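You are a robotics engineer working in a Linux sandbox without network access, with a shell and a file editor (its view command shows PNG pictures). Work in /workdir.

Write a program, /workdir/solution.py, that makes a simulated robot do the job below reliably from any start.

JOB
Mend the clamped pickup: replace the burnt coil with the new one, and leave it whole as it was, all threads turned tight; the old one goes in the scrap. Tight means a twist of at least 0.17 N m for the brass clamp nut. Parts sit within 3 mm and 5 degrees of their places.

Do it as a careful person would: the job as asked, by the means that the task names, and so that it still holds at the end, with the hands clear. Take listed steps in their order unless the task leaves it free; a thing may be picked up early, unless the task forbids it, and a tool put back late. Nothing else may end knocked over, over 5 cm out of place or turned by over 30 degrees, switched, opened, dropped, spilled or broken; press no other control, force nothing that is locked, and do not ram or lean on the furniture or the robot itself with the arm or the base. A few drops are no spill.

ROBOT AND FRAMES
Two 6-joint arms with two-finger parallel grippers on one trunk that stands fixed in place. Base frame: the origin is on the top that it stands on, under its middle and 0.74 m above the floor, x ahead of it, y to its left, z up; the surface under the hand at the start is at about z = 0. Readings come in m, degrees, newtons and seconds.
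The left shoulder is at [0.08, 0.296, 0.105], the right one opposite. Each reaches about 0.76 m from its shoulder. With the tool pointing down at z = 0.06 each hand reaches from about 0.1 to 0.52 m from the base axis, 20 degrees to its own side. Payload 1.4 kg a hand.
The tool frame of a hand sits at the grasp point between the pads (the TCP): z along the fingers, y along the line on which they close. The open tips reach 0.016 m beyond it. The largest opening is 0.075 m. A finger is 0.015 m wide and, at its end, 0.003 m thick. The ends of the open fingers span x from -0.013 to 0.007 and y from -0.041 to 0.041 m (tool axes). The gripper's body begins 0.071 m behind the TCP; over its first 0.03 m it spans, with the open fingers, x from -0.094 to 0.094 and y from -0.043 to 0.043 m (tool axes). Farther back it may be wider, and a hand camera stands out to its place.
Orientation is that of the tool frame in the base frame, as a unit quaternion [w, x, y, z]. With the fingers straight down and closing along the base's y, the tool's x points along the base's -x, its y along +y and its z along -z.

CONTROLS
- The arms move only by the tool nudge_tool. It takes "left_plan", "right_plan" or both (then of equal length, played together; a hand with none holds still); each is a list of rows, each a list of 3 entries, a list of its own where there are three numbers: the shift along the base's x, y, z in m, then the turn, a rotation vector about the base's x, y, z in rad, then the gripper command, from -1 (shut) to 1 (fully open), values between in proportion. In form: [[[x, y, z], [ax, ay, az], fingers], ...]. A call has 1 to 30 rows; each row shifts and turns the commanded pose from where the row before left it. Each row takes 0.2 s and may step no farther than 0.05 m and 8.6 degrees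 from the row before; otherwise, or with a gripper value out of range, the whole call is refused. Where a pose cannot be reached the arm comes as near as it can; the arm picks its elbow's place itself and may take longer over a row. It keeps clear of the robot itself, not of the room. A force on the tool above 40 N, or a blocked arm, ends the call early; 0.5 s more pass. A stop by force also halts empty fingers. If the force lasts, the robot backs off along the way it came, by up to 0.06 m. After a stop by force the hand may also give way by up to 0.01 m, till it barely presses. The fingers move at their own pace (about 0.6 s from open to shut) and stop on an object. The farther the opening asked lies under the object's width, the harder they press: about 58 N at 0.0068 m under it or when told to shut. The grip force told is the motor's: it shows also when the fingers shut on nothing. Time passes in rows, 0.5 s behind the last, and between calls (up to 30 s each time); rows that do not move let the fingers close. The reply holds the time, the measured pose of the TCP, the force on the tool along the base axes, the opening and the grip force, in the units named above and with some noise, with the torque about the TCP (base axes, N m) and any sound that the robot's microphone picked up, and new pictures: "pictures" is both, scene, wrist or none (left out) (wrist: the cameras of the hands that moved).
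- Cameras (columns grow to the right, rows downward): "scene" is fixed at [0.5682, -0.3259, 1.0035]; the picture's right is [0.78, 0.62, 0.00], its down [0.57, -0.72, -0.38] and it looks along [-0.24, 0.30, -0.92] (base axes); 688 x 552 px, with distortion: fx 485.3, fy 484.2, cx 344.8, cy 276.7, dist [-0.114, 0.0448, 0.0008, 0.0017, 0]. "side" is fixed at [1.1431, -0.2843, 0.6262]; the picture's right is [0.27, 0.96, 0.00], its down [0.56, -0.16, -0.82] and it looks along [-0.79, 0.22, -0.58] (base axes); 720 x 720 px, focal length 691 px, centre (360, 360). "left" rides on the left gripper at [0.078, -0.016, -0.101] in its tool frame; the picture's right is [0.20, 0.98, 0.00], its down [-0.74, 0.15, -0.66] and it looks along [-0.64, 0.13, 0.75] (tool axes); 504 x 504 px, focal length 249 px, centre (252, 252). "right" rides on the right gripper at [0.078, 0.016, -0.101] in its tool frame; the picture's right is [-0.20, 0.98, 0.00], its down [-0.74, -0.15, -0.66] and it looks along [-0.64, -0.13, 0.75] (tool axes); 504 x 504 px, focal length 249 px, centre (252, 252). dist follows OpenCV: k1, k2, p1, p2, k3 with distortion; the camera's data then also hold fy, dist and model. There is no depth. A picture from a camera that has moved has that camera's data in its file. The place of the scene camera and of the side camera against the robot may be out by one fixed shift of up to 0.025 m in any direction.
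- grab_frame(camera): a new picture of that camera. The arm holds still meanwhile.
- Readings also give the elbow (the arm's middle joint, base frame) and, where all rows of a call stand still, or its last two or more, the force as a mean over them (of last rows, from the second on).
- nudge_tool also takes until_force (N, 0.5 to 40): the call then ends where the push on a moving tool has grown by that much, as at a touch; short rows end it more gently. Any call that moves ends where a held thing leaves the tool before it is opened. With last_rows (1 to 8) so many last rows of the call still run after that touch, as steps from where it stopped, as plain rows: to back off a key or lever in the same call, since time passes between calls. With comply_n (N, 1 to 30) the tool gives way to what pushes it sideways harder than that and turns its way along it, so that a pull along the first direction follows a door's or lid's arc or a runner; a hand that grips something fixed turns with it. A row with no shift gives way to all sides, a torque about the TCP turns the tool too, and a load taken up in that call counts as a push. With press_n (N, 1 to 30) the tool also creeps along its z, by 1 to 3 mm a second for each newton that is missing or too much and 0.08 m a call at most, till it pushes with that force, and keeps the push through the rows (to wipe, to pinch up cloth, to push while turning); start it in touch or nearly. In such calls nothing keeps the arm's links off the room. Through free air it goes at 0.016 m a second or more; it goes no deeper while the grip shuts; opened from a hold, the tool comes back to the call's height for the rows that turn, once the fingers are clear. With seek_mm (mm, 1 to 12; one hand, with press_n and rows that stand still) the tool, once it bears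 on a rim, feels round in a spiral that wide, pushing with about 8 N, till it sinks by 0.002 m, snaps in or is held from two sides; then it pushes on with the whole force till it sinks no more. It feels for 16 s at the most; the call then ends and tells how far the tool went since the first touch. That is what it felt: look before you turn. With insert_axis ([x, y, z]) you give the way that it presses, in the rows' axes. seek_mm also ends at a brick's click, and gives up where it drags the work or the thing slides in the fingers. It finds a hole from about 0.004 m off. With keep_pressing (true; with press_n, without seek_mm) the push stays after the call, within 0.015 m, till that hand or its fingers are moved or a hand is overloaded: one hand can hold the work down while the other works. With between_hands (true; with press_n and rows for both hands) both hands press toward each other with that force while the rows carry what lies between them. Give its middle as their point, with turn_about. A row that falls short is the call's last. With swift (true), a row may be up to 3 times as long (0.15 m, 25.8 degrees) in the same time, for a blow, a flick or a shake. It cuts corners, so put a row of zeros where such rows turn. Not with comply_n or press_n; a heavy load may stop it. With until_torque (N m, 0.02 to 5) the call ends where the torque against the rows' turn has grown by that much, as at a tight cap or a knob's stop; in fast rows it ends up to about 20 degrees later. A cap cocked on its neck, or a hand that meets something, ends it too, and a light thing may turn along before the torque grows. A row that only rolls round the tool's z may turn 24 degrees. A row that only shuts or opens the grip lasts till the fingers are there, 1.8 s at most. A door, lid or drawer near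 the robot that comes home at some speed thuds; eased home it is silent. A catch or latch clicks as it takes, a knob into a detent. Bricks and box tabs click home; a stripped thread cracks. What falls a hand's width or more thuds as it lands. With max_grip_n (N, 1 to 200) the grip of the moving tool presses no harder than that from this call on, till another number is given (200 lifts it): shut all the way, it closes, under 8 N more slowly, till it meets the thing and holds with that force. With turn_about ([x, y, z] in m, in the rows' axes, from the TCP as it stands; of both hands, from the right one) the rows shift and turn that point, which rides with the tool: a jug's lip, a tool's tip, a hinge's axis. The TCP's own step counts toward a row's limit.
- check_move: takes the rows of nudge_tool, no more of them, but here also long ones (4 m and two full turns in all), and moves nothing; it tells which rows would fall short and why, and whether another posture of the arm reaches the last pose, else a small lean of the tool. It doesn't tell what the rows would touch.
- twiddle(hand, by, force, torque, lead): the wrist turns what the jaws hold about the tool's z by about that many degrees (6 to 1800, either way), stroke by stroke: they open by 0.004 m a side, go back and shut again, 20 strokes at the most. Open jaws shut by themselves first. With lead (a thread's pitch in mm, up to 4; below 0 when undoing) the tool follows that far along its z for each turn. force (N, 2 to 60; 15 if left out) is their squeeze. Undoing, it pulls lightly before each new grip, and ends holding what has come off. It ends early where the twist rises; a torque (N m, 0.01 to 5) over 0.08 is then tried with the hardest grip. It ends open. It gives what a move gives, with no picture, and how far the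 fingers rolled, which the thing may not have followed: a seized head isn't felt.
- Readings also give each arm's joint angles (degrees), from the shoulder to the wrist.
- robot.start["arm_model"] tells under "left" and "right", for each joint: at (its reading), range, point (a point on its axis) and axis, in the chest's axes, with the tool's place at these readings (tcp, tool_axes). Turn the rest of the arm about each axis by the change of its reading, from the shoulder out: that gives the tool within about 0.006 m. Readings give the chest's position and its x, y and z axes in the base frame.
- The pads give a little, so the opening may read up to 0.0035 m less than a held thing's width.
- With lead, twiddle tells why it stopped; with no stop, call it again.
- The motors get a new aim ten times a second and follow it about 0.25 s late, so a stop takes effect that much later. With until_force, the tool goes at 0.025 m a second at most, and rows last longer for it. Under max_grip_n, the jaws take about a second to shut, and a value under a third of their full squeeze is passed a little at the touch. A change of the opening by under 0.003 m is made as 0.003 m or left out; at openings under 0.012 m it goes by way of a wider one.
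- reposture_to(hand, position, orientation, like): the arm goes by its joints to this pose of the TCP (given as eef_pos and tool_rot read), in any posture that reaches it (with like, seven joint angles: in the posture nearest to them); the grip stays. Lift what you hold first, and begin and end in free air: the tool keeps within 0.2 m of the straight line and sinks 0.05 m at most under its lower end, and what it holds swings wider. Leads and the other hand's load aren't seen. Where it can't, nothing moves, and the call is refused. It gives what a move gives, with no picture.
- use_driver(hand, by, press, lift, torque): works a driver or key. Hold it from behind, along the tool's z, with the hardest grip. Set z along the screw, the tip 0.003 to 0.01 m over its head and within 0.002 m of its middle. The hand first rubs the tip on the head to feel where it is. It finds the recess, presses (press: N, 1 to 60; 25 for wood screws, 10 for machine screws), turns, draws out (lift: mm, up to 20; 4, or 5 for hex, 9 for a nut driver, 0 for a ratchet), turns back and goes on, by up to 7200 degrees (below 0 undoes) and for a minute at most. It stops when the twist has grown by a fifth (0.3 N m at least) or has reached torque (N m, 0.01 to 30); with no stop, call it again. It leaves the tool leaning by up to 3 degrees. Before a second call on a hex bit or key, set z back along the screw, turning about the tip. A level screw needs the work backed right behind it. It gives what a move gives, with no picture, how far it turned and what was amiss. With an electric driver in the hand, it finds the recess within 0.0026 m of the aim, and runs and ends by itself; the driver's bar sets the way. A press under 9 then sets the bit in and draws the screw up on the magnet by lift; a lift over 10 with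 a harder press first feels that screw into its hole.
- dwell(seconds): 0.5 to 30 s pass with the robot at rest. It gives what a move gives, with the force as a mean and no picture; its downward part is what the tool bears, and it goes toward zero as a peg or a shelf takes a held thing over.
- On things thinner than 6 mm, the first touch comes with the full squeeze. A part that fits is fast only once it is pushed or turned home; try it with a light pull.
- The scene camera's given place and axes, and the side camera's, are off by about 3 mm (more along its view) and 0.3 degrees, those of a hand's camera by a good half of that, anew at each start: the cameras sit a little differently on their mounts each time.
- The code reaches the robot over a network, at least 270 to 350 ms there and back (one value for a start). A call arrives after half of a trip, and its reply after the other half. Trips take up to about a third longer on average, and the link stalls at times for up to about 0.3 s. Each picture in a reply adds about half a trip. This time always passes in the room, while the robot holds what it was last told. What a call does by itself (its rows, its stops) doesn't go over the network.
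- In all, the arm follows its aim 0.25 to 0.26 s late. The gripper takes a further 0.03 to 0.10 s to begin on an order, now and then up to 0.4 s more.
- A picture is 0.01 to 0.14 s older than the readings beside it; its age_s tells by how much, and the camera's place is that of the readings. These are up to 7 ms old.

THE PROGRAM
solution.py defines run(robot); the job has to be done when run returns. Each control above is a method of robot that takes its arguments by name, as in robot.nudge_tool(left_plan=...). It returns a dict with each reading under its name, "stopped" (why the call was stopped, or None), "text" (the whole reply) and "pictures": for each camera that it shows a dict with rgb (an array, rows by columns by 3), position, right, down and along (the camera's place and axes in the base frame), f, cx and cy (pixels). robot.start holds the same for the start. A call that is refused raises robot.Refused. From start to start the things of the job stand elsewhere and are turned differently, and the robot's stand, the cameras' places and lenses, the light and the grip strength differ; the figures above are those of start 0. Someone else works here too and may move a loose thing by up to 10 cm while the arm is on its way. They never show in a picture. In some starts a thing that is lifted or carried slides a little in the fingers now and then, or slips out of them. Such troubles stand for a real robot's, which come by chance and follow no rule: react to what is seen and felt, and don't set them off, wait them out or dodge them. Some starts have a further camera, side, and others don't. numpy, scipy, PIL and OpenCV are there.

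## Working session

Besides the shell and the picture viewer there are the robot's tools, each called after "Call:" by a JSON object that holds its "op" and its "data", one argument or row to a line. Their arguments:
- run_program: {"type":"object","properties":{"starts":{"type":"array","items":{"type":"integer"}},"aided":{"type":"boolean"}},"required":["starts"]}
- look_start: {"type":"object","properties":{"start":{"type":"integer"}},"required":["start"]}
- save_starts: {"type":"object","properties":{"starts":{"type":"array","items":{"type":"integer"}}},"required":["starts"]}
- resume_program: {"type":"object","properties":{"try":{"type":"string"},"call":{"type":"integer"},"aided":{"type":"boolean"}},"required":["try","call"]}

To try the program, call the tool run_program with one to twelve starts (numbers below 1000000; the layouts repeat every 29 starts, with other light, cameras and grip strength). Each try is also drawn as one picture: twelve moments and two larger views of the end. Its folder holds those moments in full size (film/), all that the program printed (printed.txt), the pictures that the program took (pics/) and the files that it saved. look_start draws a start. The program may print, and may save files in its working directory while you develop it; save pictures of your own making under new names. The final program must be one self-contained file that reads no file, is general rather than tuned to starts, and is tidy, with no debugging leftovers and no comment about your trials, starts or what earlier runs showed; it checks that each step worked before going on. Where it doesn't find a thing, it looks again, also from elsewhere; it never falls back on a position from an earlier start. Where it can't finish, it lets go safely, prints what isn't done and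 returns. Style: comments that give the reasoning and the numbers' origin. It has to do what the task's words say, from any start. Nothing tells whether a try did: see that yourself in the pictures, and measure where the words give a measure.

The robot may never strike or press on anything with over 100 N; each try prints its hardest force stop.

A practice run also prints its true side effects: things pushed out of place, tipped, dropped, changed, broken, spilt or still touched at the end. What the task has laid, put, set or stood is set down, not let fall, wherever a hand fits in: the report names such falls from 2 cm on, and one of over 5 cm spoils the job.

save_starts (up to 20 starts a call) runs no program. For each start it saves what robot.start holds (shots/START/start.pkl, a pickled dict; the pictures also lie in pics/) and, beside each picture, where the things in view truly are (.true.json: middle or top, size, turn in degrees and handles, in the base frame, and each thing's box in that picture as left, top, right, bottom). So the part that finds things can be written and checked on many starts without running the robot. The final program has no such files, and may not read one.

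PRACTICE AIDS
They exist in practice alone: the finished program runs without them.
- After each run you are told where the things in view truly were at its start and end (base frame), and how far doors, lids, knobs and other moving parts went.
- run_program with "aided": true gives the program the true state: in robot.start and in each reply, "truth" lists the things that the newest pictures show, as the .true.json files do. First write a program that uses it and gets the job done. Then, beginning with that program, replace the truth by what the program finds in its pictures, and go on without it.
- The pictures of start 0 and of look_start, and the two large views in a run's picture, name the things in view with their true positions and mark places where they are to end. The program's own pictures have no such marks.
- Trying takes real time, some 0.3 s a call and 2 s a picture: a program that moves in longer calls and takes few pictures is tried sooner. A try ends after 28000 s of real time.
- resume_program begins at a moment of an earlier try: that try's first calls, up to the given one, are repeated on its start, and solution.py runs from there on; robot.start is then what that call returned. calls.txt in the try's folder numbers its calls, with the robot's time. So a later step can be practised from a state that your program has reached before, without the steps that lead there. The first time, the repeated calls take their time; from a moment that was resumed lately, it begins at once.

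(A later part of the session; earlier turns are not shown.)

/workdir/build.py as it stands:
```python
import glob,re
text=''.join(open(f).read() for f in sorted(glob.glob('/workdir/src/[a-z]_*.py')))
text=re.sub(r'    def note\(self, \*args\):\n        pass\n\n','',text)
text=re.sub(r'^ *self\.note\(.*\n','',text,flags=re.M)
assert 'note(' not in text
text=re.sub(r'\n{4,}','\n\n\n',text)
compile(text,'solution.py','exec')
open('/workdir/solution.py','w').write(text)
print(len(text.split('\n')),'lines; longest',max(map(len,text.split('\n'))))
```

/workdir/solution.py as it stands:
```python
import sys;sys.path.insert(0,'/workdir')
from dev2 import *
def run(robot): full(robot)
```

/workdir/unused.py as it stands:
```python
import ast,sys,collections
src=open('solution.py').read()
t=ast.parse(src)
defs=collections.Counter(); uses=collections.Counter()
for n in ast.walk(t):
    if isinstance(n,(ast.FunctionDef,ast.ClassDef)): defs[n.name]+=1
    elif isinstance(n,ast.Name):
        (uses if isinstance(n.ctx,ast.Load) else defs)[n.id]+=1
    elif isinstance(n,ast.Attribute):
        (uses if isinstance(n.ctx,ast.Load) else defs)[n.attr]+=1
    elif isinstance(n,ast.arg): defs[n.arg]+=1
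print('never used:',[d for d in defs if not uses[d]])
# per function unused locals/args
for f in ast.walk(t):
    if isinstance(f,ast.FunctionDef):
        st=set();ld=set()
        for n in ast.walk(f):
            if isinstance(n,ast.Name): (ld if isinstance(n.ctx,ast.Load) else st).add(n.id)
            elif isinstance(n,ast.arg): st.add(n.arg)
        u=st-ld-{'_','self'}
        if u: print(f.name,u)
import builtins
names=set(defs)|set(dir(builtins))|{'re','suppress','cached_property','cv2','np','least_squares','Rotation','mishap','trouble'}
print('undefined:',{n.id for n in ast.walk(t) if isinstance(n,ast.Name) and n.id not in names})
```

```bash
cd /workdir && python3 build.py && python3 unused.py; wc -l solution.py; cmp solution.py sol_049.py && echo same; grep -n "open(\|pickle\|imwrite\|truth\|np.load\|np.save" solution.py
```

```text
1777 lines; longest 131
never used: ['__init__', '_']
blue_paint {'light'}
brass {'light'}
red_plastic {'light'}
outline {'eye'}
hides {'margin', 'eye'}
undefined: set()
1776 solution.py
same
734:    def open(self, opening):
1199:        arm.open(part.width + PLAY)
1218:                arm.open(thing.width + PLAY)
1236:        arm.open(thing.width + PLAY)
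1309:            arm.open(cover.width + PLAY)
1472:            self.arm.open(nut.width + PLAY)
1494:            self.arm.open(nut.width + PLAY)
1518:        self.arm.open(nut.width + PLAY)
1705:                arm.open(max(arm.reading("gripper_width"), NUT[0].size[0]) + PLAY)
```

```bash
cd /workdir && sed -n 1,420p solution.py
```

```text
"""Replace the burnt coil of the clamped pickup."""

import re
from contextlib import suppress
from functools import cached_property

import cv2
import numpy as np
from scipy.optimize import least_squares
from scipy.spatial.transform import Rotation


# ---------------------------------------------------------------- frames
# Poses are 4 x 4 matrices, lengths are in metres, and angles are in degrees unless
# they belong to a rotation vector.

inv, norm = np.linalg.inv, np.linalg.norm
UP = np.array([0.0, 0.0, 1.0])


def rotation(vector):
    return Rotation.from_rotvec(vector).as_matrix()


def rotation_vector(matrix):
    return Rotation.from_matrix(matrix[..., :3, :3]).as_rotvec()


def frame(place=(0, 0, 0), axes=None):
    pose = np.eye(4)
    pose[:3, 3] = place
    if axes is not None:
        pose[:3, :3] = axes
    return pose


def level(x=0.0, y=0.0, z=0.0, yaw=0.0):
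    return frame((x, y, z), rotation(UP * np.radians(yaw)))


def lifted(pose, height):
    return level(z=height) @ pose


def moved(pose, points):
    return np.asarray(points) @ pose[:3, :3].T + pose[:3, 3]


def twist(six):
    return frame(six[:3], rotation(six[3:]))


def untwist(pose):
    return np.r_[pose[:3, 3], rotation_vector(pose)]


def yaw_of(pose):
    return np.degrees(np.arctan2(pose[1, 0], pose[0, 0]))


def tilt_of(pose):
    return np.degrees(np.arccos(np.clip(pose[2, 2], -1, 1)))


def wrapped(angle, period=360):
    return (angle + period / 2) % period - period / 2


def spread(across, height, tilt, yaw):
    """Standard deviations of a pose in its own axes, from millimetres and degrees."""
    return np.r_[np.ones(2) * across / 1000, height / 1000, np.radians(np.r_[np.ones(2) * tilt, yaw])]


def steps(reach, step):
    return np.arange(-(reach // step), reach // step + 1) * step


def grid(*axes):
    return np.stack(np.meshgrid(*axes, indexing="ij"), axis=-1)


# ---------------------------------------------------------------- shapes

class Block:
    """An upright prism with a rounded rectangle for its outline; a flat mark if it has no height.

    `edges` names the edges that show well in pictures: (t)op rim, (b)ottom rim, (s)ides.
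    A block without any is only a bounding box.
    """

    def __init__(self, length, width, corner, bottom, top, x=0.0, y=0.0, fillet=0.0, edges="tb"):
        self.bottom, self.top, self.fillet, self.edges = bottom, top, fillet, edges
        self.centre, self.size = np.array([x, y]), np.array([length, width])
        half = self.size / 2 - corner
        points, normals = [], []
        for quarter, signs in enumerate(((1, 1), (-1, 1), (-1, -1), (1, -1))):
            count = max(3, round(corner / 0.001)) if corner else 0
            for angle in (quarter + (np.arange(count) + 0.5) / max(count, 1)) * np.pi / 2:
                normals.append(np.array([np.cos(angle), np.sin(angle)]))
                points.append(half * signs + corner * normals[-1])
            normal = np.array(((0, 1), (-1, 0), (0, -1), (1, 0))[quarter], float)
            side = 2 * half[quarter % 2]
            count = round(side / 0.002)
            for along in (np.arange(count) + 0.5) / max(count, 1) * side:
                normals.append(normal)
                points.append(half * signs + corner * normal + along * np.array([-normal[1], normal[0]]))
        self.points = np.c_[np.array(points) + self.centre, np.zeros(len(points))]
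        self.normals = np.c_[np.array(normals), np.zeros(len(points))]
        angles = np.arange(16) * np.pi / 8
        around = np.c_[np.cos(angles), np.sin(angles)]
        self.planes = np.r_[np.c_[around, np.zeros(16)], [UP, -UP]]
        self.offsets = np.r_[abs(around) @ half + corner + around @ self.centre, top, -bottom]

    def outline(self, eye):
        """Points on the edges that face the eye, and the edges' directions there."""
        facing = np.sum((eye - self.points) * self.normals, axis=1) > 0
        tangents = np.cross(UP, self.normals)
        points, directions = [np.zeros((0, 3))], [np.zeros((0, 3))]
        if "t" in self.edges:
            # A rounded rim shows where the ray grazes it, or half way round on the near side.
            core = self.points + self.top * UP - self.fillet * (self.normals + UP)
            out = np.where(facing[:, None], self.normals + UP, np.cross(tangents, eye - core))
            shown = facing | (eye[2] > self.top)
            points.append((core + self.fillet * out / norm(out, axis=1, keepdims=True))[shown])
            directions.append(tangents[shown])
        if "b" in self.edges:
            shown = facing | (eye[2] < self.bottom)
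            points.append(self.points[shown] + self.bottom * UP)
            directions.append(-tangents[shown])
        if "s" in self.edges:
            radius, away = self.size[0] / 2, eye[:2] - self.centre
            heights = np.arange(self.bottom + 0.002, self.top - 0.001, 0.002)
            for sign in (-1, 1) if norm(away) > 2 * radius else ():
                angle = np.arctan2(away[1], away[0]) + sign * np.arccos(radius / norm(away))
                flank = self.centre + radius * np.array([np.cos(angle), np.sin(angle)])
                points.append(np.c_[np.tile(flank, (len(heights), 1)), heights])
                directions.append(np.tile(-sign * UP, (len(heights), 1)))
        return np.vstack(points), np.vstack(directions)

    def hides(self, eye, points, margin):
        """Which of the points lie behind this block, grown by `margin`."""
        if self.top == self.bottom or not self.edges:
            return np.zeros(len(points), bool)
        slope = (points - eye) @ self.planes.T
        reach = (self.offsets + margin - self.planes @ eye) / np.where(slope == 0, 1e-12, slope)
        return np.where(slope < 0, reach, 0).max(axis=1) < np.where(slope >= 0, reach, 1).min(axis=1)

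    def headroom(self, points):
        """Height of the points over this block, taken 4 mm too wide."""
        over = (abs(points[..., :2] - self.centre) < self.size / 2 + 0.004).all(axis=-1)
        return np.where(over, points[..., 2] - self.top, np.inf)


class Wire:
    """A chain of straight edges that hides nothing."""

    def __init__(self, corners):
        pairs = list(zip(corners[:-1], corners[1:]))
        pieces = [np.linspace(a, b, 3 + int(norm(b - a) / 0.002))[1:-1] for a, b in pairs]
        self.points = np.vstack(pieces)
        self.directions = np.vstack([np.tile((b - a) / norm(b - a), (len(piece), 1))
                                     for (a, b), piece in zip(pairs, pieces)])

    def outline(self, eye):
        return self.points, self.directions

    def hides(self, eye, points, margin):
        return np.zeros(len(points), bool)


class Placed:
    """A block set at a pose."""

    def __init__(self, block, pose):
        self.block, self.pose, self.back = block, pose, inv(pose)

    def outline(self, eye):
        points, directions = self.block.outline(moved(self.back, eye))
        return moved(self.pose, points), directions @ self.pose[:3, :3].T

    def hides(self, eye, points, margin):
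        return self.block.hides(moved(self.back, eye), moved(self.back, points), margin)

    def headroom(self, points):
        return self.block.headroom(moved(self.back, points))


def placed(shape, pose):
    return [Placed(block, pose) for block in shape]


def disc(diameter, bottom, top=None, x=0.0, edges="t", fillet=0.0):
    return Block(diameter, diameter, diameter / 2, bottom, bottom if top is None else top, x, 0.0, fillet, edges)


def on_side(block):
    """The shape of a block that lies on its long side."""
    length, width = block.size
    return [Block(length, block.top, 0, 0, width, edges=""),
            Placed(block, frame((0, block.top / 2, width / 2), rotation([np.pi / 2, 0, 0])))]


def outline_of(shape, pose, eye, others=()):
    """The edge points of a shape, in its own frame, that neither it nor the other blocks hide."""
    own_eye = moved(inv(pose), eye)
    pieces = [block.outline(own_eye) for block in shape]
    points, directions = (np.vstack(arrays) for arrays in zip(*pieces))
    owner = np.repeat(np.arange(len(shape)), [len(piece[0]) for piece in pieces])
    hidden = np.zeros(len(points), bool)
    for index, block in enumerate(shape):
        hidden |= block.hides(own_eye, points, -0.0005) & (owner != index)
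    for block in others:
        hidden |= block.hides(eye, moved(pose, points), 0.0005)
    return points[~hidden], directions[~hidden]


# ---------------------------------------------------------------- the things of the job
# Sizes are those of the parts as the hand cameras show them. Each shape has its origin
# under its middle and its length along x.

STUD_X, STUD_TOP = 0.062, 0.066
PIN_X, PIN_TOP = 0.025, 0.037
BOARD_TOP, TRAY_FLOOR, TRAY_RIM = 0.009, 0.004, 0.025
PITCH = 0.001  # rise of a nut in one turn
THREAD_LENGTH = 0.006  # a nut that has risen so far is free


# Colours are tests on View.colours, in which the mat is (0, 0, 1).
def mat(red, blue, light):
    return (np.hypot(red, blue) < 0.075) & (light > 0.4) & (light < 1.6)


def board(red, blue, light):
    return (abs(red - 0.5) < 0.17) & (abs(blue - 0.08) < 0.06) & (light > 0.35)


def not_bench(red, blue, light):
    return ~mat(red, blue, light) & ~board(red, blue, light)


def orange(red, blue, light):
    return (red > np.where(light > 1.35, 0.27, 0.45)) & (blue < -0.04 - 0.12 * red) & (blue > -red)


def scorched(red, blue, light):
    return (abs(red + blue - 0.3) < 0.14) & (abs(red - blue - 0.43) < 0.28) & (light < 1.15)


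def cream(red, blue, light):
    return (abs(red - 0.14) < 0.1) & (abs(blue + 0.06) < 0.17) & (light > 1.15)


def blue_paint(red, blue, light):
    return blue - red > 0.15


def brass(red, blue, light):
    return (blue < -0.25) & (red < -blue)


def red_plastic(red, blue, light):
    return (red > 0.68) & (abs(blue) < 0.13)


class Thing:
    """A thing of the job and what is believed about it.

    `shapes` are the ways it can lie, the upright one first. `seat` is its place in the jig's
    frame, and `entry` how far over that it first meets the pins, the coil or the studs.
    """

    def __init__(self, name, shapes, colour, seat=(0, 0, 0), entry=0.0):
        self.name, self.shapes, self.colour = name, shapes, colour
        self.seat, self.entry = frame(seat), entry
        self.pose = None
        self.grip = None  # the tool's pose in its frame when it was last taken
        self.slant = 0  # how far the hand has to lean outward over its seat
        self.astray = False  # dropped, or not found where it was put, and not held since
        self.lie(shapes[0])

    def lie(self, shape):
        self.shape, self.upright = shape, shape is self.shapes[0]
        (self.length, self.width), self.height = shape[0].size, shape[0].top
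        self.round, self.sideways = self.length == self.width, self.height > self.width

    def lies_under(self, pose, margin):
        x, y, _ = abs(moved(inv(self.pose), pose[:3, 3]))
        return x < self.length / 2 + margin and y < self.width / 2 + margin

    def corners(self):
        return grid([-self.length / 2, self.length / 2], [-self.width / 2, self.width / 2],
                    [0, self.height]).reshape(-1, 3)


def pole_marks(height):
    return [disc(0.0047, height, x=0.01 * (index - 2.5)) for index in range(6)]


# The jig's sides mirror the mat, so only its top rim is of use.
JIG = [Block(0.1591, 0.0689, 0, 0, 0.018, fillet=0.001, edges="t"),
       *(disc(0.005, 0.018, STUD_TOP, x, "ts") for x in (-STUD_X, STUD_X))]
MAGNETS = [Block(0.0884, 0.0157, 0, 0.018, 0.025, y=y, edges="t") for y in (-0.0116, 0.0116)]
PINS = [disc(0.0033, 0.025, PIN_TOP, x, "ts") for x in (-PIN_X, PIN_X)]
COIL = [Block(0.080, 0.0304, 0.0152, 0, 0.0133), *pole_marks(0.0133)]
COVER = [Block(0.0882, 0.038, 0.0062, 0, 0.0178, fillet=0.0003), *pole_marks(0.0178)]
OVERTURNED_COVER = [COVER[0], Block(0.0822, 0.032, 0.0035, 0.0178, 0.0178, edges="t")]
BAR = [Block(0.148, 0.0218, 0.0053, 0.0006, 0.0105, fillet=0.0007),
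       *(disc(0.0078, 0.0105, x=x) for x in (-STUD_X, STUD_X))]
NUT = [disc(0.0244, 0.0002, 0.0123, edges="tb", fillet=0.0006), disc(0.006, 0.0123)]
TRAY = [Block(0.150, 0.110, 0.012, 0, TRAY_RIM)]

# The ways a dropped part may come to lie. All but the cover are the same on both faces.
COILS = [COIL, on_side(COIL[0])]
COVERS = [COVER, on_side(COVER[0]), OVERTURNED_COVER]
BARS = [BAR, on_side(BAR[0])]
NUTS = [NUT, on_side(disc(0.0244, 0, 0.0123, edges="tbs"))]


# ---------------------------------------------------------------- seeing

EDGE_DIRECTIONS = 12
STRONG_EDGE = 12.0  # grey levels a pixel; the grain and the mat's mottle stay under about 8
GLARE = 225  # the cameras' white lies between 235 and 255


def camera_pose(picture):
    left, _, right = np.linalg.svd(np.array([picture["right"], picture["down"], picture["along"]], float).T)
    return frame(picture["position"], left @ right)


class View:
    """A picture with the pose that its camera is believed to have had."""

    def __init__(self, picture, pose):
        self.image, self.pose = picture["rgb"].astype(np.float32), pose
        self.focal = np.array([picture["f"], picture.get("fy", picture["f"])])
        self.centre = np.array([picture["cx"], picture["cy"]]) - 0.5
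        self.distortion = picture.get("dist")
        self.clear = np.pad(np.ones(np.array(self.image.shape[:2]) - 6, np.uint8), 3)

    def pixels(self, points):
        local = moved(inv(self.pose), points)
        flat = np.clip(local[..., :2] / np.maximum(local[..., 2:], 1e-3), -1.5, 1.5)
        if self.distortion is not None:
            k1, k2, p1, p2, k3 = self.distortion
            x, y = flat[..., :1], flat[..., 1:]
            r = x * x + y * y
            skew = [2 * p1 * x * y + p2 * (r + 2 * x * x), p1 * (r + 2 * y * y) + 2 * p2 * x * y]
            flat = flat * (1 + r * (k1 + r * (k2 + r * k3))) + np.concatenate(skew, axis=-1)
        return flat * self.focal + self.centre

    def cells(self, points):
        """Row and column of each point; what is out of the picture falls on its blanked border."""
        pixels = np.clip(np.rint(self.pixels(points)), 0, np.array(self.clear.shape[::-1]) - 1).astype(int)
        return pixels[..., 1], pixels[..., 0]

    def blank(self, polygon):
        corners = np.rint(self.pixels(polygon)).astype(np.int32)
        cv2.fillPoly(self.clear, [corners], 0)
        cv2.polylines(self.clear, [corners], True, 0, 7)

    def trace(self, pose, points, directions):
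        """Pixels of edge points, with the edges' unit normals there."""
        pixels = self.pixels(moved(pose, points))
        along = self.pixels(moved(pose, points + 1e-4 * directions)) - pixels
        return pixels, along[:, ::-1] * [-1, 1] / (norm(along, axis=1, keepdims=True) + 1e-12)

    def nearest_edges(self, pixels, normals, reach):
        """Distance along each normal to the likeliest edge within `reach` pixels, and its strength."""
        offsets = steps(reach + 1, 0.5)
        line = pixels[:, None] + offsets[:, None] * normals[:, None]
        profile = 0
        for side in (-1, 0, 1):
            places = (line + side * (normals[:, ::-1] * [1, -1])[:, None]).astype(np.float32)
            profile += cv2.remap(self.image, places, None, cv2.INTER_CUBIC, borderMode=cv2.BORDER_REPLICATE) / 3
        slope = norm(profile[:, 2:] - profile[:, :-2], axis=2)
        before, here, after, offsets = slope[:, :-2], slope[:, 1:-1], slope[:, 2:], offsets[2:-2]
        merit = (here >= before) * (here > after) * np.minimum(here, 80) ** 0.7 * np.exp(-(offsets / reach) ** 2)
        best = np.arange(len(pixels)), merit.argmax(axis=1)
        bend = np.minimum(before[best] - 2 * here[best] + after[best], -1e-6)
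        found = merit[best] > 0
        return (offsets[best[1]] + 0.25 * (before[best] - after[best]) / bend) * found, here[best] * found

    @cached_property
    def edge_maps(self):
        """For each direction, how surely an edge with that normal passes near each pixel."""
        smooth = cv2.GaussianBlur(self.image, (0, 0), 1)
        right, down = cv2.Sobel(smooth, -1, 1, 0) / 8, cv2.Sobel(smooth, -1, 0, 1) / 8
        angles = np.arange(EDGE_DIRECTIONS, dtype=np.float32) * np.pi / EDGE_DIRECTIONS
        maps = np.array([norm(right * np.cos(angle) + down * np.sin(angle), axis=2) for angle in angles])
        maps = np.clip((maps - 2) / 10, 0, 1) * (maps / (maps.max(axis=0) + 1e-6)) ** 8
        maps = np.array([cv2.GaussianBlur(cv2.dilate(one, np.ones((3, 3))), (0, 0), 1.5) for one in maps])
        return np.where(self.clear, maps, 0.25)

    @cached_property
    def colours(self):
        """Log of red and of blue over green, and the brightness, each against the green mat's."""
        image = cv2.GaussianBlur(self.image, (0, 0), 0.8) + 4
        red, blue = np.log(image[..., 0] / image[..., 1]), np.log(image[..., 2] / image[..., 1])
        light = image.max(axis=2)
        # Colour casts run from blue to yellow, so they leave the sum of the two nearly alone.
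        mat = (red + blue < -0.11) & (abs(red - blue) < 0.22) & (red < -0.02) & (light > 50)
        if mat.sum() < 2000:
            return red + 0.11, blue + 0.09, light / 130
        return red - np.median(red[mat]), blue - np.median(blue[mat]), light / np.median(light[mat])

    def share(self, colour, points):
        """Whether each point has the colour (1 or 0); not a number where it is out of sight."""
        cells = self.cells(points)
        return np.where(self.clear[cells], colour(*(layer[cells] for layer in self.colours)), np.nan)


def likely_poses(view, shape, guess, doubt, others=(), count=4):
    """Try a grid of poses within two standard deviations and keep those with most edges in place."""
    pixel = norm(guess[:3, 3] - view.pose[:3, 3]) / view.focal[0]
    step = max(3 * pixel, doubt[:2].min() / 9)
    shifts = grid(*map(steps, 2 * doubt[:3], (step, step, 2 * step))).reshape(-1, 3) @ guess[:3, :3].T
    turns = grid(*map(steps, 2 * doubt[3:], np.radians((7, 5, 3.5)))).reshape(-1, 3)
    points, directions = outline_of(shape, guess, view.pose[:3, 3], others)
    found = []
```

Call:
{"op": "run_program", "data": {
  "starts": [230,231,232,233,234,235,236,237,238,239]
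}}

```text
start 230: the program ran to its end; ended at 1663 s after 789 calls; force stops 0; side effects: none; picture: runs/050_start230/film.png
truly, at the start (base frame, m): potting jig middle [0.259, 0.257, 0.033], turned -107.0 degrees; magnet plate middle [0.259, 0.257, 0.028], turned -107.0 degrees; new coil middle [0.296, 0.05, 0.016], turned 19.0 degrees; cream pickup cover middle [0.259, 0.257, 0.034], turned -107.0 degrees; blue clamp bar middle [0.259, 0.257, 0.048], turned -107.0 degrees; brass clamp nut middle [0.278, 0.316, 0.059], turned -107.0 degrees; brass clamp nut middle [0.241, 0.198, 0.059], turned -107.0 degrees; scrap top [0.387, -0.296, 0.004], turned -82.0 degrees; scrap tray middle [0.387, -0.296, 0.013], turned -82.0 degrees; pickup leaflet middle [0.632, 0.122, 0.133], turned -86.0 degrees; coil board middle [0.295, -0.057, 0.005], turned -95.0 degrees; blue cloth middle [0.366, 0.643, 0.019], its own corners [[0.316, 0.63, 0.001], [0.378, 0.555, 0.001], [0.385, 0.576, 0.063], [0.406, 0.781, 0.001]], 24% lying open
truly, at the end (base frame, m): potting jig middle [0.258, 0.257, 0.033], turned -108.0 degrees; magnet plate middle [0.258, 0.257, 0.028], turned -108.0 degrees; new coil middle [0.258, 0.257, 0.031], turned 72.0 degrees; cream pickup cover middle [0.259, 0.257, 0.034], turned -108.0 degrees; blue clamp bar middle [0.259, 0.257, 0.047], turned -108.0 degrees; brass clamp nut middle [0.277, 0.316, 0.058], turned -158.0 degrees; brass clamp nut middle [0.239, 0.198, 0.058], turned -68.0 degrees; burnt coil middle [0.385, -0.297, 0.011], turned 104.0 degrees; scrap top [0.387, -0.296, 0.004], turned -82.0 degrees; scrap tray middle [0.387, -0.296, 0.013], turned -82.0 degrees; pickup leaflet middle [0.632, 0.122, 0.133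], turned -86.0 degrees; coil board middle [0.295, -0.057, 0.005], turned -95.0 degrees; blue cloth middle [0.366, 0.643, 0.019], its own corners [[0.316, 0.63, 0.001], [0.378, 0.555, 0.001], [0.385, 0.576, 0.063], [0.406, 0.781, 0.001]], 24% lying open
Trying again: the clamp nut is not where it was.
The pickup is mended, and the burnt coil is in the scrap.

start 231: the program ran to its end; ended at 1983 s after 1126 calls; force stops 0; side effects: none; picture: runs/050_start231/film.png
truly, at the start (base frame, m): potting jig middle [0.118, -0.15, 0.033], turned 3.0 degrees; magnet plate middle [0.118, -0.15, 0.028], turned 3.0 degrees; new coil middle [0.327, -0.361, 0.016], turned -5.0 degrees; cream pickup cover middle [0.118, -0.15, 0.034], turned 3.0 degrees; blue clamp bar middle [0.118, -0.15, 0.048], turned 3.0 degrees; brass clamp nut middle [0.056, -0.153, 0.059], turned 3.0 degrees; brass clamp nut middle [0.18, -0.147, 0.059], turned 3.0 degrees; scrap top [0.629, -0.359, 0.004], turned -50.0 degrees; coil board middle [0.344, -0.283, 0.005], turned -55.0 degrees; scrap tray middle [0.629, -0.359, 0.013], turned -50.0 degrees; pickup leaflet middle [0.454, 0.077, 0.133], turned -55.0 degrees; blue cloth middle [-0.09, 0.254, 0.019], its own corners [[-0.117, 0.209, 0.001], [-0.019, 0.2, 0.001], [-0.029, 0.22, 0.063], [-0.159, 0.38, 0.001]], 24% lying open
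truly, at the end (base frame, m): potting jig middle [0.117, -0.147, 0.033], turned 0.0 degrees; magnet plate middle [0.118, -0.147, 0.028], turned 0.0 degrees; new coil middle [0.117, -0.147, 0.031], turned 0.0 degrees; cream pickup cover middle [0.117, -0.147, 0.034], turned 0.0 degrees; blue clamp bar middle [0.116, -0.148, 0.047], turned 0.0 degrees; brass clamp nut middle [0.055, -0.147, 0.058], turned 78.0 degrees; brass clamp nut middle [0.179, -0.147, 0.058], turned 105.0 degrees; burnt coil middle [0.62, -0.35, 0.011], turned -68.0 degrees; scrap top [0.628, -0.359, 0.004], turned -50.0 degrees; coil board middle [0.344, -0.283, 0.005], turned -55.0 degrees; scrap tray middle [0.628, -0.359, 0.013], turned -50.0 degrees; pickup leaflet middle [0.454, 0.077, 0.133], turned -55.0 degrees; blue cloth middle [-0.09, 0.254, 0.019], its own corners [[-0.117, 0.209, 0.001], [-0.019, 0.2, 0.001], [-0.029, 0.22, 0.063], [-0.159, 0.38, 0.001]], 24% lying open
The pickup is mended, and the burnt coil is in the scrap.

start 232: the program ran to its end; ended at 1774 s after 942 calls; force stops 0; side effects: none; picture: runs/050_start232/film.png
truly, at the start (base frame, m): potting jig middle [0.134, -0.131, 0.033], turned -43.0 degrees; magnet plate middle [0.134, -0.131, 0.028], turned -43.0 degrees; new coil middle [0.553, -0.064, 0.016], turned 44.0 degrees; cream pickup cover middle [0.134, -0.131, 0.034], turned -43.0 degrees; blue clamp bar middle [0.134, -0.131, 0.048], turned -43.0 degrees; brass clamp nut middle [0.089, -0.089, 0.059], turned -43.0 degrees; brass clamp nut middle [0.18, -0.173, 0.059], turned -43.0 degrees; scrap top [0.713, 0.106, 0.004], turned -20.0 degrees; pickup leaflet middle [0.382, 0.344, 0.133], turned -3.0 degrees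; coil board middle [0.454, -0.003, 0.005], turned 9.0 degrees; scrap tray middle [0.713, 0.106, 0.013], turned -20.0 degrees
truly, at the end (base frame, m): potting jig middle [0.133, -0.134, 0.033], turned -46.0 degrees; magnet plate middle [0.133, -0.134, 0.028], turned -46.0 degrees; new coil middle [0.133, -0.135, 0.031], turned 134.0 degrees; cream pickup cover middle [0.134, -0.135, 0.034], turned -46.0 degrees; blue clamp bar middle [0.132, -0.135, 0.047], turned -46.0 degrees; brass clamp nut middle [0.09, -0.09, 0.058], turned -161.0 degrees; brass clamp nut middle [0.176, -0.179, 0.058], turned -6.0 degrees; burnt coil middle [0.735, 0.104, 0.011], turned 76.0 degrees; scrap top [0.713, 0.106, 0.004], turned -20.0 degrees; pickup leaflet middle [0.382, 0.344, 0.133], turned -3.0 degrees; coil board middle [0.454, -0.003, 0.005], turned 9.0 degrees; scrap tray middle [0.713, 0.106, 0.013], turned -20.0 degrees
Trying again: the hand was stopped over the nut.
The pickup is mended, and the burnt coil is in the scrap.

start 233: the program ran to its end; ended at 1624 s after 765 calls; force stops 0; side effects: none; picture: runs/050_start233/film.png
truly, at the start (base frame, m): potting jig middle [0.194, 0.048, 0.033], turned -51.0 degrees; magnet plate middle [0.194, 0.048, 0.028], turned -51.0 degrees; new coil middle [0.391, -0.051, 0.013], turned 60.0 degrees; cream pickup cover middle [0.194, 0.048, 0.034], turned -51.0 degrees; blue clamp bar middle [0.194, 0.048, 0.048], turned -51.0 degrees; brass clamp nut middle [0.155, 0.096, 0.059], turned -51.0 degrees; brass clamp nut middle [0.234, 0.0, 0.059], turned -51.0 degrees; scrap top [0.788, 0.058, 0.004], turned 19.0 degrees; pickup leaflet middle [0.367, 0.342, 0.133], turned -1.0 degrees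; coil board middle [0.53, -0.005, 0.005], turned 0.0 degrees
truly, at the end (base frame, m): potting jig middle [0.194, 0.048, 0.033], turned -51.0 degrees; magnet plate middle [0.194, 0.048, 0.028], turned -51.0 degrees; new coil middle [0.194, 0.048, 0.031], turned -51.0 degrees; cream pickup cover middle [0.193, 0.048, 0.034], turned -51.0 degrees; blue clamp bar middle [0.194, 0.05, 0.047], turned -51.0 degrees; brass clamp nut middle [0.155, 0.097, 0.058], turned -90.0 degrees; brass clamp nut middle [0.233, 0.0, 0.058], turned -138.0 degrees; burnt coil middle [0.779, 0.047, 0.011], turned 75.0 degrees; scrap top [0.788, 0.058, 0.004], turned 19.0 degrees; pickup leaflet middle [0.367, 0.342, 0.133], turned -1.0 degrees; coil board middle [0.53, -0.005, 0.005], turned 0.0 degrees
The pickup is mended, and the burnt coil is in the scrap.

start 234: the program ran to its end; ended at 1647 s after 803 calls; force stops 0; side effects: none; picture: runs/050_start234/film.png
truly, at the start (base frame, m): potting jig middle [0.302, 0.216, 0.033], turned -119.0 degrees; magnet plate middle [0.302, 0.216, 0.028], turned -119.0 degrees; new coil middle [0.243, 0.061, 0.016], turned 139.0 degrees; cream pickup cover middle [0.302, 0.216, 0.034], turned -119.0 degrees; blue clamp bar middle [0.302, 0.216, 0.048], turned -119.0 degrees; brass clamp nut middle [0.332, 0.27, 0.059], turned -119.0 degrees; brass clamp nut middle [0.272, 0.162, 0.059], turned -119.0 degrees; scrap top [0.369, -0.284, 0.004], turned -115.0 degrees; scrap tray middle [0.369, -0.284, 0.013], turned -115.0 degrees; pickup leaflet middle [0.609, 0.078, 0.133], turned -85.0 degrees; coil board middle [0.294, -0.022, 0.005], turned -89.0 degrees; blue cloth middle [0.366, 0.643, 0.019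], its own corners [[0.316, 0.63, 0.001], [0.378, 0.555, 0.001], [0.385, 0.576, 0.063], [0.406, 0.781, 0.001]], 24% lying open
truly, at the end (base frame, m): potting jig middle [0.302, 0.216, 0.033], turned -119.0 degrees; magnet plate middle [0.302, 0.215, 0.028], turned -119.0 degrees; new coil middle [0.302, 0.215, 0.031], turned -120.0 degrees; cream pickup cover middle [0.301, 0.216, 0.034], turned -120.0 degrees; blue clamp bar middle [0.303, 0.216, 0.047], turned -119.0 degrees; brass clamp nut middle [0.332, 0.27, 0.058], turned -124.0 degrees; brass clamp nut middle [0.271, 0.161, 0.058], turned -66.0 degrees; burnt coil middle [0.368, -0.285, 0.011], turned -117.0 degrees; scrap top [0.367, -0.284, 0.004], turned -114.0 degrees; scrap tray middle [0.367, -0.284, 0.013], turned -114.0 degrees; pickup leaflet middle [0.61, 0.077, 0.133], turned -85.0 degrees; coil board middle [0.294, -0.022, 0.005], turned -89.0 degrees; blue cloth middle [0.366, 0.643, 0.019], its own corners [[0.316, 0.63, 0.001], [0.378, 0.555, 0.001], [0.385, 0.576, 0.063], [0.406, 0.781, 0.001]], 24% lying open
The pickup is mended, and the burnt coil is in the scrap.

start 235: the program ran to its end; ended at 1629 s after 816 calls; force stops 0; side effects: none; picture: runs/050_start235/film.png
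truly, at the start (base frame, m): potting jig middle [0.266, 0.361, 0.033], turned -109.0 degrees; magnet plate middle [0.266, 0.361, 0.028], turned -109.0 degrees; new coil middle [0.223, 0.071, 0.016], turned -89.0 degrees; cream pickup cover middle [0.266, 0.361, 0.034], turned -109.0 degrees; blue clamp bar middle [0.266, 0.361, 0.048], turned -109.0 degrees; brass clamp nut middle [0.286, 0.42, 0.059], turned -109.0 degrees; brass clamp nut middle [0.247, 0.302, 0.059], turned -109.0 degrees; scrap top [0.344, -0.291, 0.004], turned -108.0 degrees; scrap tray middle [0.344, -0.291, 0.013], turned -108.0 degrees; coil board middle [0.305, -0.043, 0.005], turned -88.0 degrees; pickup leaflet middle [0.646, 0.078, 0.133], turned -86.0 degrees; blue cloth middle [0.366, 0.643, 0.019], its own corners [[0.316, 0.63, 0.001], [0.378, 0.555, 0.001], [0.385, 0.576, 0.063], [0.406, 0.781, 0.001]], 24% lying open
truly, at the end (base frame, m): potting jig middle [0.267, 0.361, 0.033], turned -109.0 degrees; magnet plate middle [0.267, 0.361, 0.028], turned -109.0 degrees; cream pickup cover middle [0.267, 0.36, 0.034], turned -110.0 degrees; blue clamp bar middle [0.267, 0.36, 0.047], turned -109.0 degrees; brass clamp nut middle [0.287, 0.42, 0.058], turned -107.0 degrees; brass clamp nut middle [0.246, 0.302, 0.058], turned -93.0 degrees; burnt coil middle [0.346, -0.289, 0.011], turned -116.0 degrees; scrap top [0.344, -0.291, 0.004], turned -108.0 degrees; scrap tray middle [0.344, -0.291, 0.013], turned -108.0 degrees; coil board middle [0.304, -0.043, 0.005], turned -88.0 degrees; pickup leaflet middle [0.646, 0.078, 0.133], turned -86.0 degrees; blue cloth middle [0.366, 0.643, 0.019], its own corners [[0.316, 0.63, 0.001], [0.378, 0.555, 0.001], [0.385, 0.576, 0.063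], [0.406, 0.781, 0.001]], 24% lying open
Trying again: the clamp nut is not where it was.
The pickup is mended, and the burnt coil is in the scrap.

start 236: the program ran to its end; ended at 1670 s after 819 calls; force stops 0; side effects: none; picture: runs/050_start236/film.png
truly, at the start (base frame, m): potting jig middle [0.285, 0.254, 0.033], turned -128.0 degrees; magnet plate middle [0.285, 0.254, 0.028], turned -128.0 degrees; new coil middle [0.286, 0.097, 0.007], turned -127.0 degrees; cream pickup cover middle [0.285, 0.254, 0.034], turned -128.0 degrees; blue clamp bar middle [0.285, 0.254, 0.048], turned -128.0 degrees; brass clamp nut middle [0.323, 0.303, 0.059], turned -128.0 degrees; brass clamp nut middle [0.247, 0.205, 0.059], turned -128.0 degrees; scrap top [0.355, -0.381, 0.004], turned -88.0 degrees; scrap tray middle [0.355, -0.381, 0.013], turned -88.0 degrees; coil board middle [0.298, -0.135, 0.005], turned -81.0 degrees; blue cloth middle [0.366, 0.543, 0.019], its own corners [[0.316, 0.53, 0.001], [0.378, 0.455, 0.001], [0.385, 0.476, 0.063], [0.406, 0.681, 0.001]], 24% lying open; pickup leaflet middle [0.604, 0.051, 0.133], turned -83.0 degrees; grey t-shirt middle [0.115, 0.556, 0.041], its own corners (two of the hem, then the upper outer ends) [[-0.021, 0.6, 0.002], [0.115, 0.574, 0.001], [0.029, 0.479, 0.003], [0.045, 0.635, 0.001]], the middle of its top edge [0.254, 0.547, 0.009], 13% lying open
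truly, at the end (base frame, m): potting jig middle [0.285, 0.254, 0.033], turned -128.0 degrees; magnet plate middle [0.285, 0.254, 0.028], turned -128.0 degrees; cream pickup cover middle [0.284, 0.253, 0.034], turned -129.0 degrees; blue clamp bar middle [0.286, 0.254, 0.047], turned -128.0 degrees; brass clamp nut middle [0.323, 0.303, 0.058], turned 170.0 degrees; brass clamp nut middle [0.247, 0.205, 0.058], turned -116.0 degrees; burnt coil middle [0.36, -0.381, 0.011], turned 91.0 degrees; scrap top [0.357, -0.381, 0.004], turned -87.0 degrees; scrap tray middle [0.357, -0.381, 0.013], turned -87.0 degrees; coil board middle [0.298, -0.135, 0.005], turned -81.0 degrees; blue cloth middle [0.366, 0.543, 0.019], its own corners [[0.316, 0.53, 0.001], [0.378, 0.455, 0.001], [0.385, 0.476, 0.063], [0.406, 0.681, 0.001]], 24% lying open; pickup leaflet middle [0.604, 0.051, 0.133], turned -83.0 degrees; grey t-shirt middle [0.115, 0.556, 0.041], its own corners (two of the hem, then the upper outer ends) [[-0.021, 0.6, 0.002], [0.115, 0.574, 0.001], [0.029, 0.479, 0.003], [0.045, 0.635, 0.001]], the middle of its top edge [0.254, 0.547, 0.009], 13% lying open
The pickup is mended, and the burnt coil is in the scrap.

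start 237: the program ran to its end; ended at 1689 s after 851 calls; force stops 0; side effects: none; picture: runs/050_start237/film.png
truly, at the start (base frame, m): potting jig middle [0.188, 0.111, 0.033], turned -27.0 degrees; magnet plate middle [0.188, 0.111, 0.028], turned -27.0 degrees; new coil middle [0.276, -0.197, 0.016], turned -12.0 degrees; cream pickup cover middle [0.188, 0.111, 0.034], turned -27.0 degrees; blue clamp bar middle [0.188, 0.111, 0.048], turned -27.0 degrees; brass clamp nut middle [0.133, 0.139, 0.059], turned -27.0 degrees; brass clamp nut middle [0.243, 0.082, 0.059], turned -27.0 degrees; scrap top [0.399, -0.37, 0.004], turned -76.0 degrees; scrap tray middle [0.399, -0.37, 0.013], turned -76.0 degrees; coil board middle [0.301, -0.12, 0.005], turned -94.0 degrees; blue cloth middle [0.366, 0.543, 0.019], its own corners [[0.316, 0.53, 0.001], [0.378, 0.455, 0.001], [0.385, 0.476, 0.063], [0.406, 0.681, 0.001]], 24% lying open; pickup leaflet middle [0.604, 0.07, 0.133], turned -94.0 degrees; grey t-shirt middle [0.115, 0.556, 0.041], its own corners (two of the hem, then the upper outer ends) [[-0.021, 0.6, 0.002], [0.115, 0.574, 0.001], [0.029, 0.479, 0.003], [0.045, 0.635, 0.001]], the middle of its top edge [0.254, 0.547, 0.009], 13% lying open
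truly, at the end (base frame, m): potting jig middle [0.188, 0.112, 0.033], turned -28.0 degrees; magnet plate middle [0.188, 0.112, 0.028], turned -28.0 degrees; cream pickup cover middle [0.188, 0.114, 0.034], turned -29.0 degrees; blue clamp bar middle [0.187, 0.113, 0.047], turned -28.0 degrees; brass clamp nut middle [0.133, 0.141, 0.058], turned -54.0 degrees; brass clamp nut middle [0.242, 0.083, 0.058], turned -95.0 degrees; burnt coil middle [0.401, -0.372, 0.011], turned -69.0 degrees; scrap top [0.399, -0.37, 0.004], turned -76.0 degrees; scrap tray middle [0.399, -0.37, 0.013], turned -76.0 degrees; coil board middle [0.301, -0.12, 0.005], turned -94.0 degrees; blue cloth middle [0.366, 0.543, 0.019], its own corners [[0.316, 0.53, 0.001], [0.378, 0.455, 0.001], [0.385, 0.476, 0.063], [0.406, 0.681, 0.001]], 24% lying open; pickup leaflet middle [0.604, 0.07, 0.133], turned -94.0 degrees; grey t-shirt middle [0.115, 0.556, 0.041], its own corners (two of the hem, then the upper outer ends) [[-0.021, 0.6, 0.002], [0.115, 0.574, 0.001], [0.029, 0.479, 0.003], [0.045, 0.635, 0.001]], the middle of its top edge [0.254, 0.547, 0.009], 13% lying open
The pickup is mended, and the burnt coil is in the scrap.

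start 238: the program ran to its end; ended at 1698 s after 825 calls; force stops 0; side effects: none; picture: runs/050_start238/film.png
truly, at the start (base frame, m): potting jig middle [0.232, 0.341, 0.033], turned -63.0 degrees; magnet plate middle [0.232, 0.341, 0.028], turned -63.0 degrees; new coil middle [0.22, 0.071, 0.014], turned 65.0 degrees; cream pickup cover middle [0.232, 0.341, 0.034], turned -63.0 degrees; blue clamp bar middle [0.232, 0.341, 0.048], turned -63.0 degrees; brass clamp nut middle [0.204, 0.396, 0.059], turned -63.0 degrees; brass clamp nut middle [0.26, 0.285, 0.059], turned -63.0 degrees; scrap top [0.344, -0.3, 0.004], turned -84.0 degrees; scrap tray middle [0.344, -0.3, 0.013], turned -84.0 degrees; pickup leaflet middle [0.609, 0.188, 0.133], turned -95.0 degrees; coil board middle [0.301, -0.057, 0.005], turned -84.0 degrees; blue cloth middle [0.366, 0.643, 0.019], its own corners [[0.316, 0.63, 0.001], [0.378, 0.555, 0.001], [0.385, 0.576, 0.063], [0.406, 0.781, 0.001]], 24% lying open
truly, at the end (base frame, m): potting jig middle [0.233, 0.342, 0.033], turned -65.0 degrees; magnet plate middle [0.233, 0.341, 0.028], turned -65.0 degrees; cream pickup cover middle [0.232, 0.34, 0.034], turned -65.0 degrees; blue clamp bar middle [0.234, 0.343, 0.047], turned -65.0 degrees; brass clamp nut middle [0.207, 0.398, 0.058], turned -6.0 degrees; brass clamp nut middle [0.26, 0.286, 0.058], turned -10.0 degrees; burnt coil middle [0.346, -0.302, 0.011], turned -76.0 degrees; scrap top [0.344, -0.3, 0.004], turned -84.0 degrees; scrap tray middle [0.344, -0.3, 0.013], turned -84.0 degrees; pickup leaflet middle [0.609, 0.188, 0.133], turned -95.0 degrees; coil board middle [0.301, -0.057, 0.005], turned -84.0 degrees; blue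 cloth middle [0.366, 0.643, 0.019], its own corners [[0.316, 0.63, 0.001], [0.378, 0.555, 0.001], [0.385, 0.576, 0.063], [0.406, 0.781, 0.001]], 24% lying open
The pickup is mended, and the burnt coil is in the scrap.

start 239: the program ran to its end; ended at 1625 s after 768 calls; force stops 0; side effects: none; picture: runs/050_start239/film.png
truly, at the start (base frame, m): potting jig middle [0.199, -0.118, 0.033], turned 41.0 degrees; magnet plate middle [0.199, -0.118, 0.028], turned 41.0 degrees; new coil middle [0.333, -0.003, 0.007], turned 120.0 degrees; cream pickup cover middle [0.199, -0.118, 0.034], turned 41.0 degrees; blue clamp bar middle [0.199, -0.118, 0.048], turned 41.0 degrees; brass clamp nut middle [0.152, -0.158, 0.059], turned 41.0 degrees; brass clamp nut middle [0.246, -0.078, 0.059], turned 41.0 degrees; scrap top [0.8, 0.07, 0.004], turned 3.0 degrees; pickup leaflet middle [0.404, 0.333, 0.133], turned -7.0 degrees; coil board middle [0.54, -0.001, 0.005], turned 8.0 degrees
truly, at the end (base frame, m): potting jig middle [0.198, -0.118, 0.033], turned 40.0 degrees; magnet plate middle [0.199, -0.118, 0.028], turned 40.0 degrees; new coil middle [0.198, -0.118, 0.031], turned -140.0 degrees; cream pickup cover middle [0.198, -0.119, 0.034], turned 40.0 degrees; blue clamp bar middle [0.198, -0.119, 0.047], turned 40.0 degrees; brass clamp nut middle [0.151, -0.158, 0.058], turned 137.0 degrees; brass clamp nut middle [0.246, -0.078, 0.058], turned 126.0 degrees; burnt coil middle [0.779, 0.062, 0.011], turned -109.0 degrees; scrap top [0.799, 0.07, 0.004], turned 3.0 degrees; pickup leaflet middle [0.404, 0.333, 0.133], turned -7.0 degrees; coil board middle [0.54, -0.001, 0.005], turned 8.0 degrees
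The pickup is mended, and the burnt coil is in the scrap.
```

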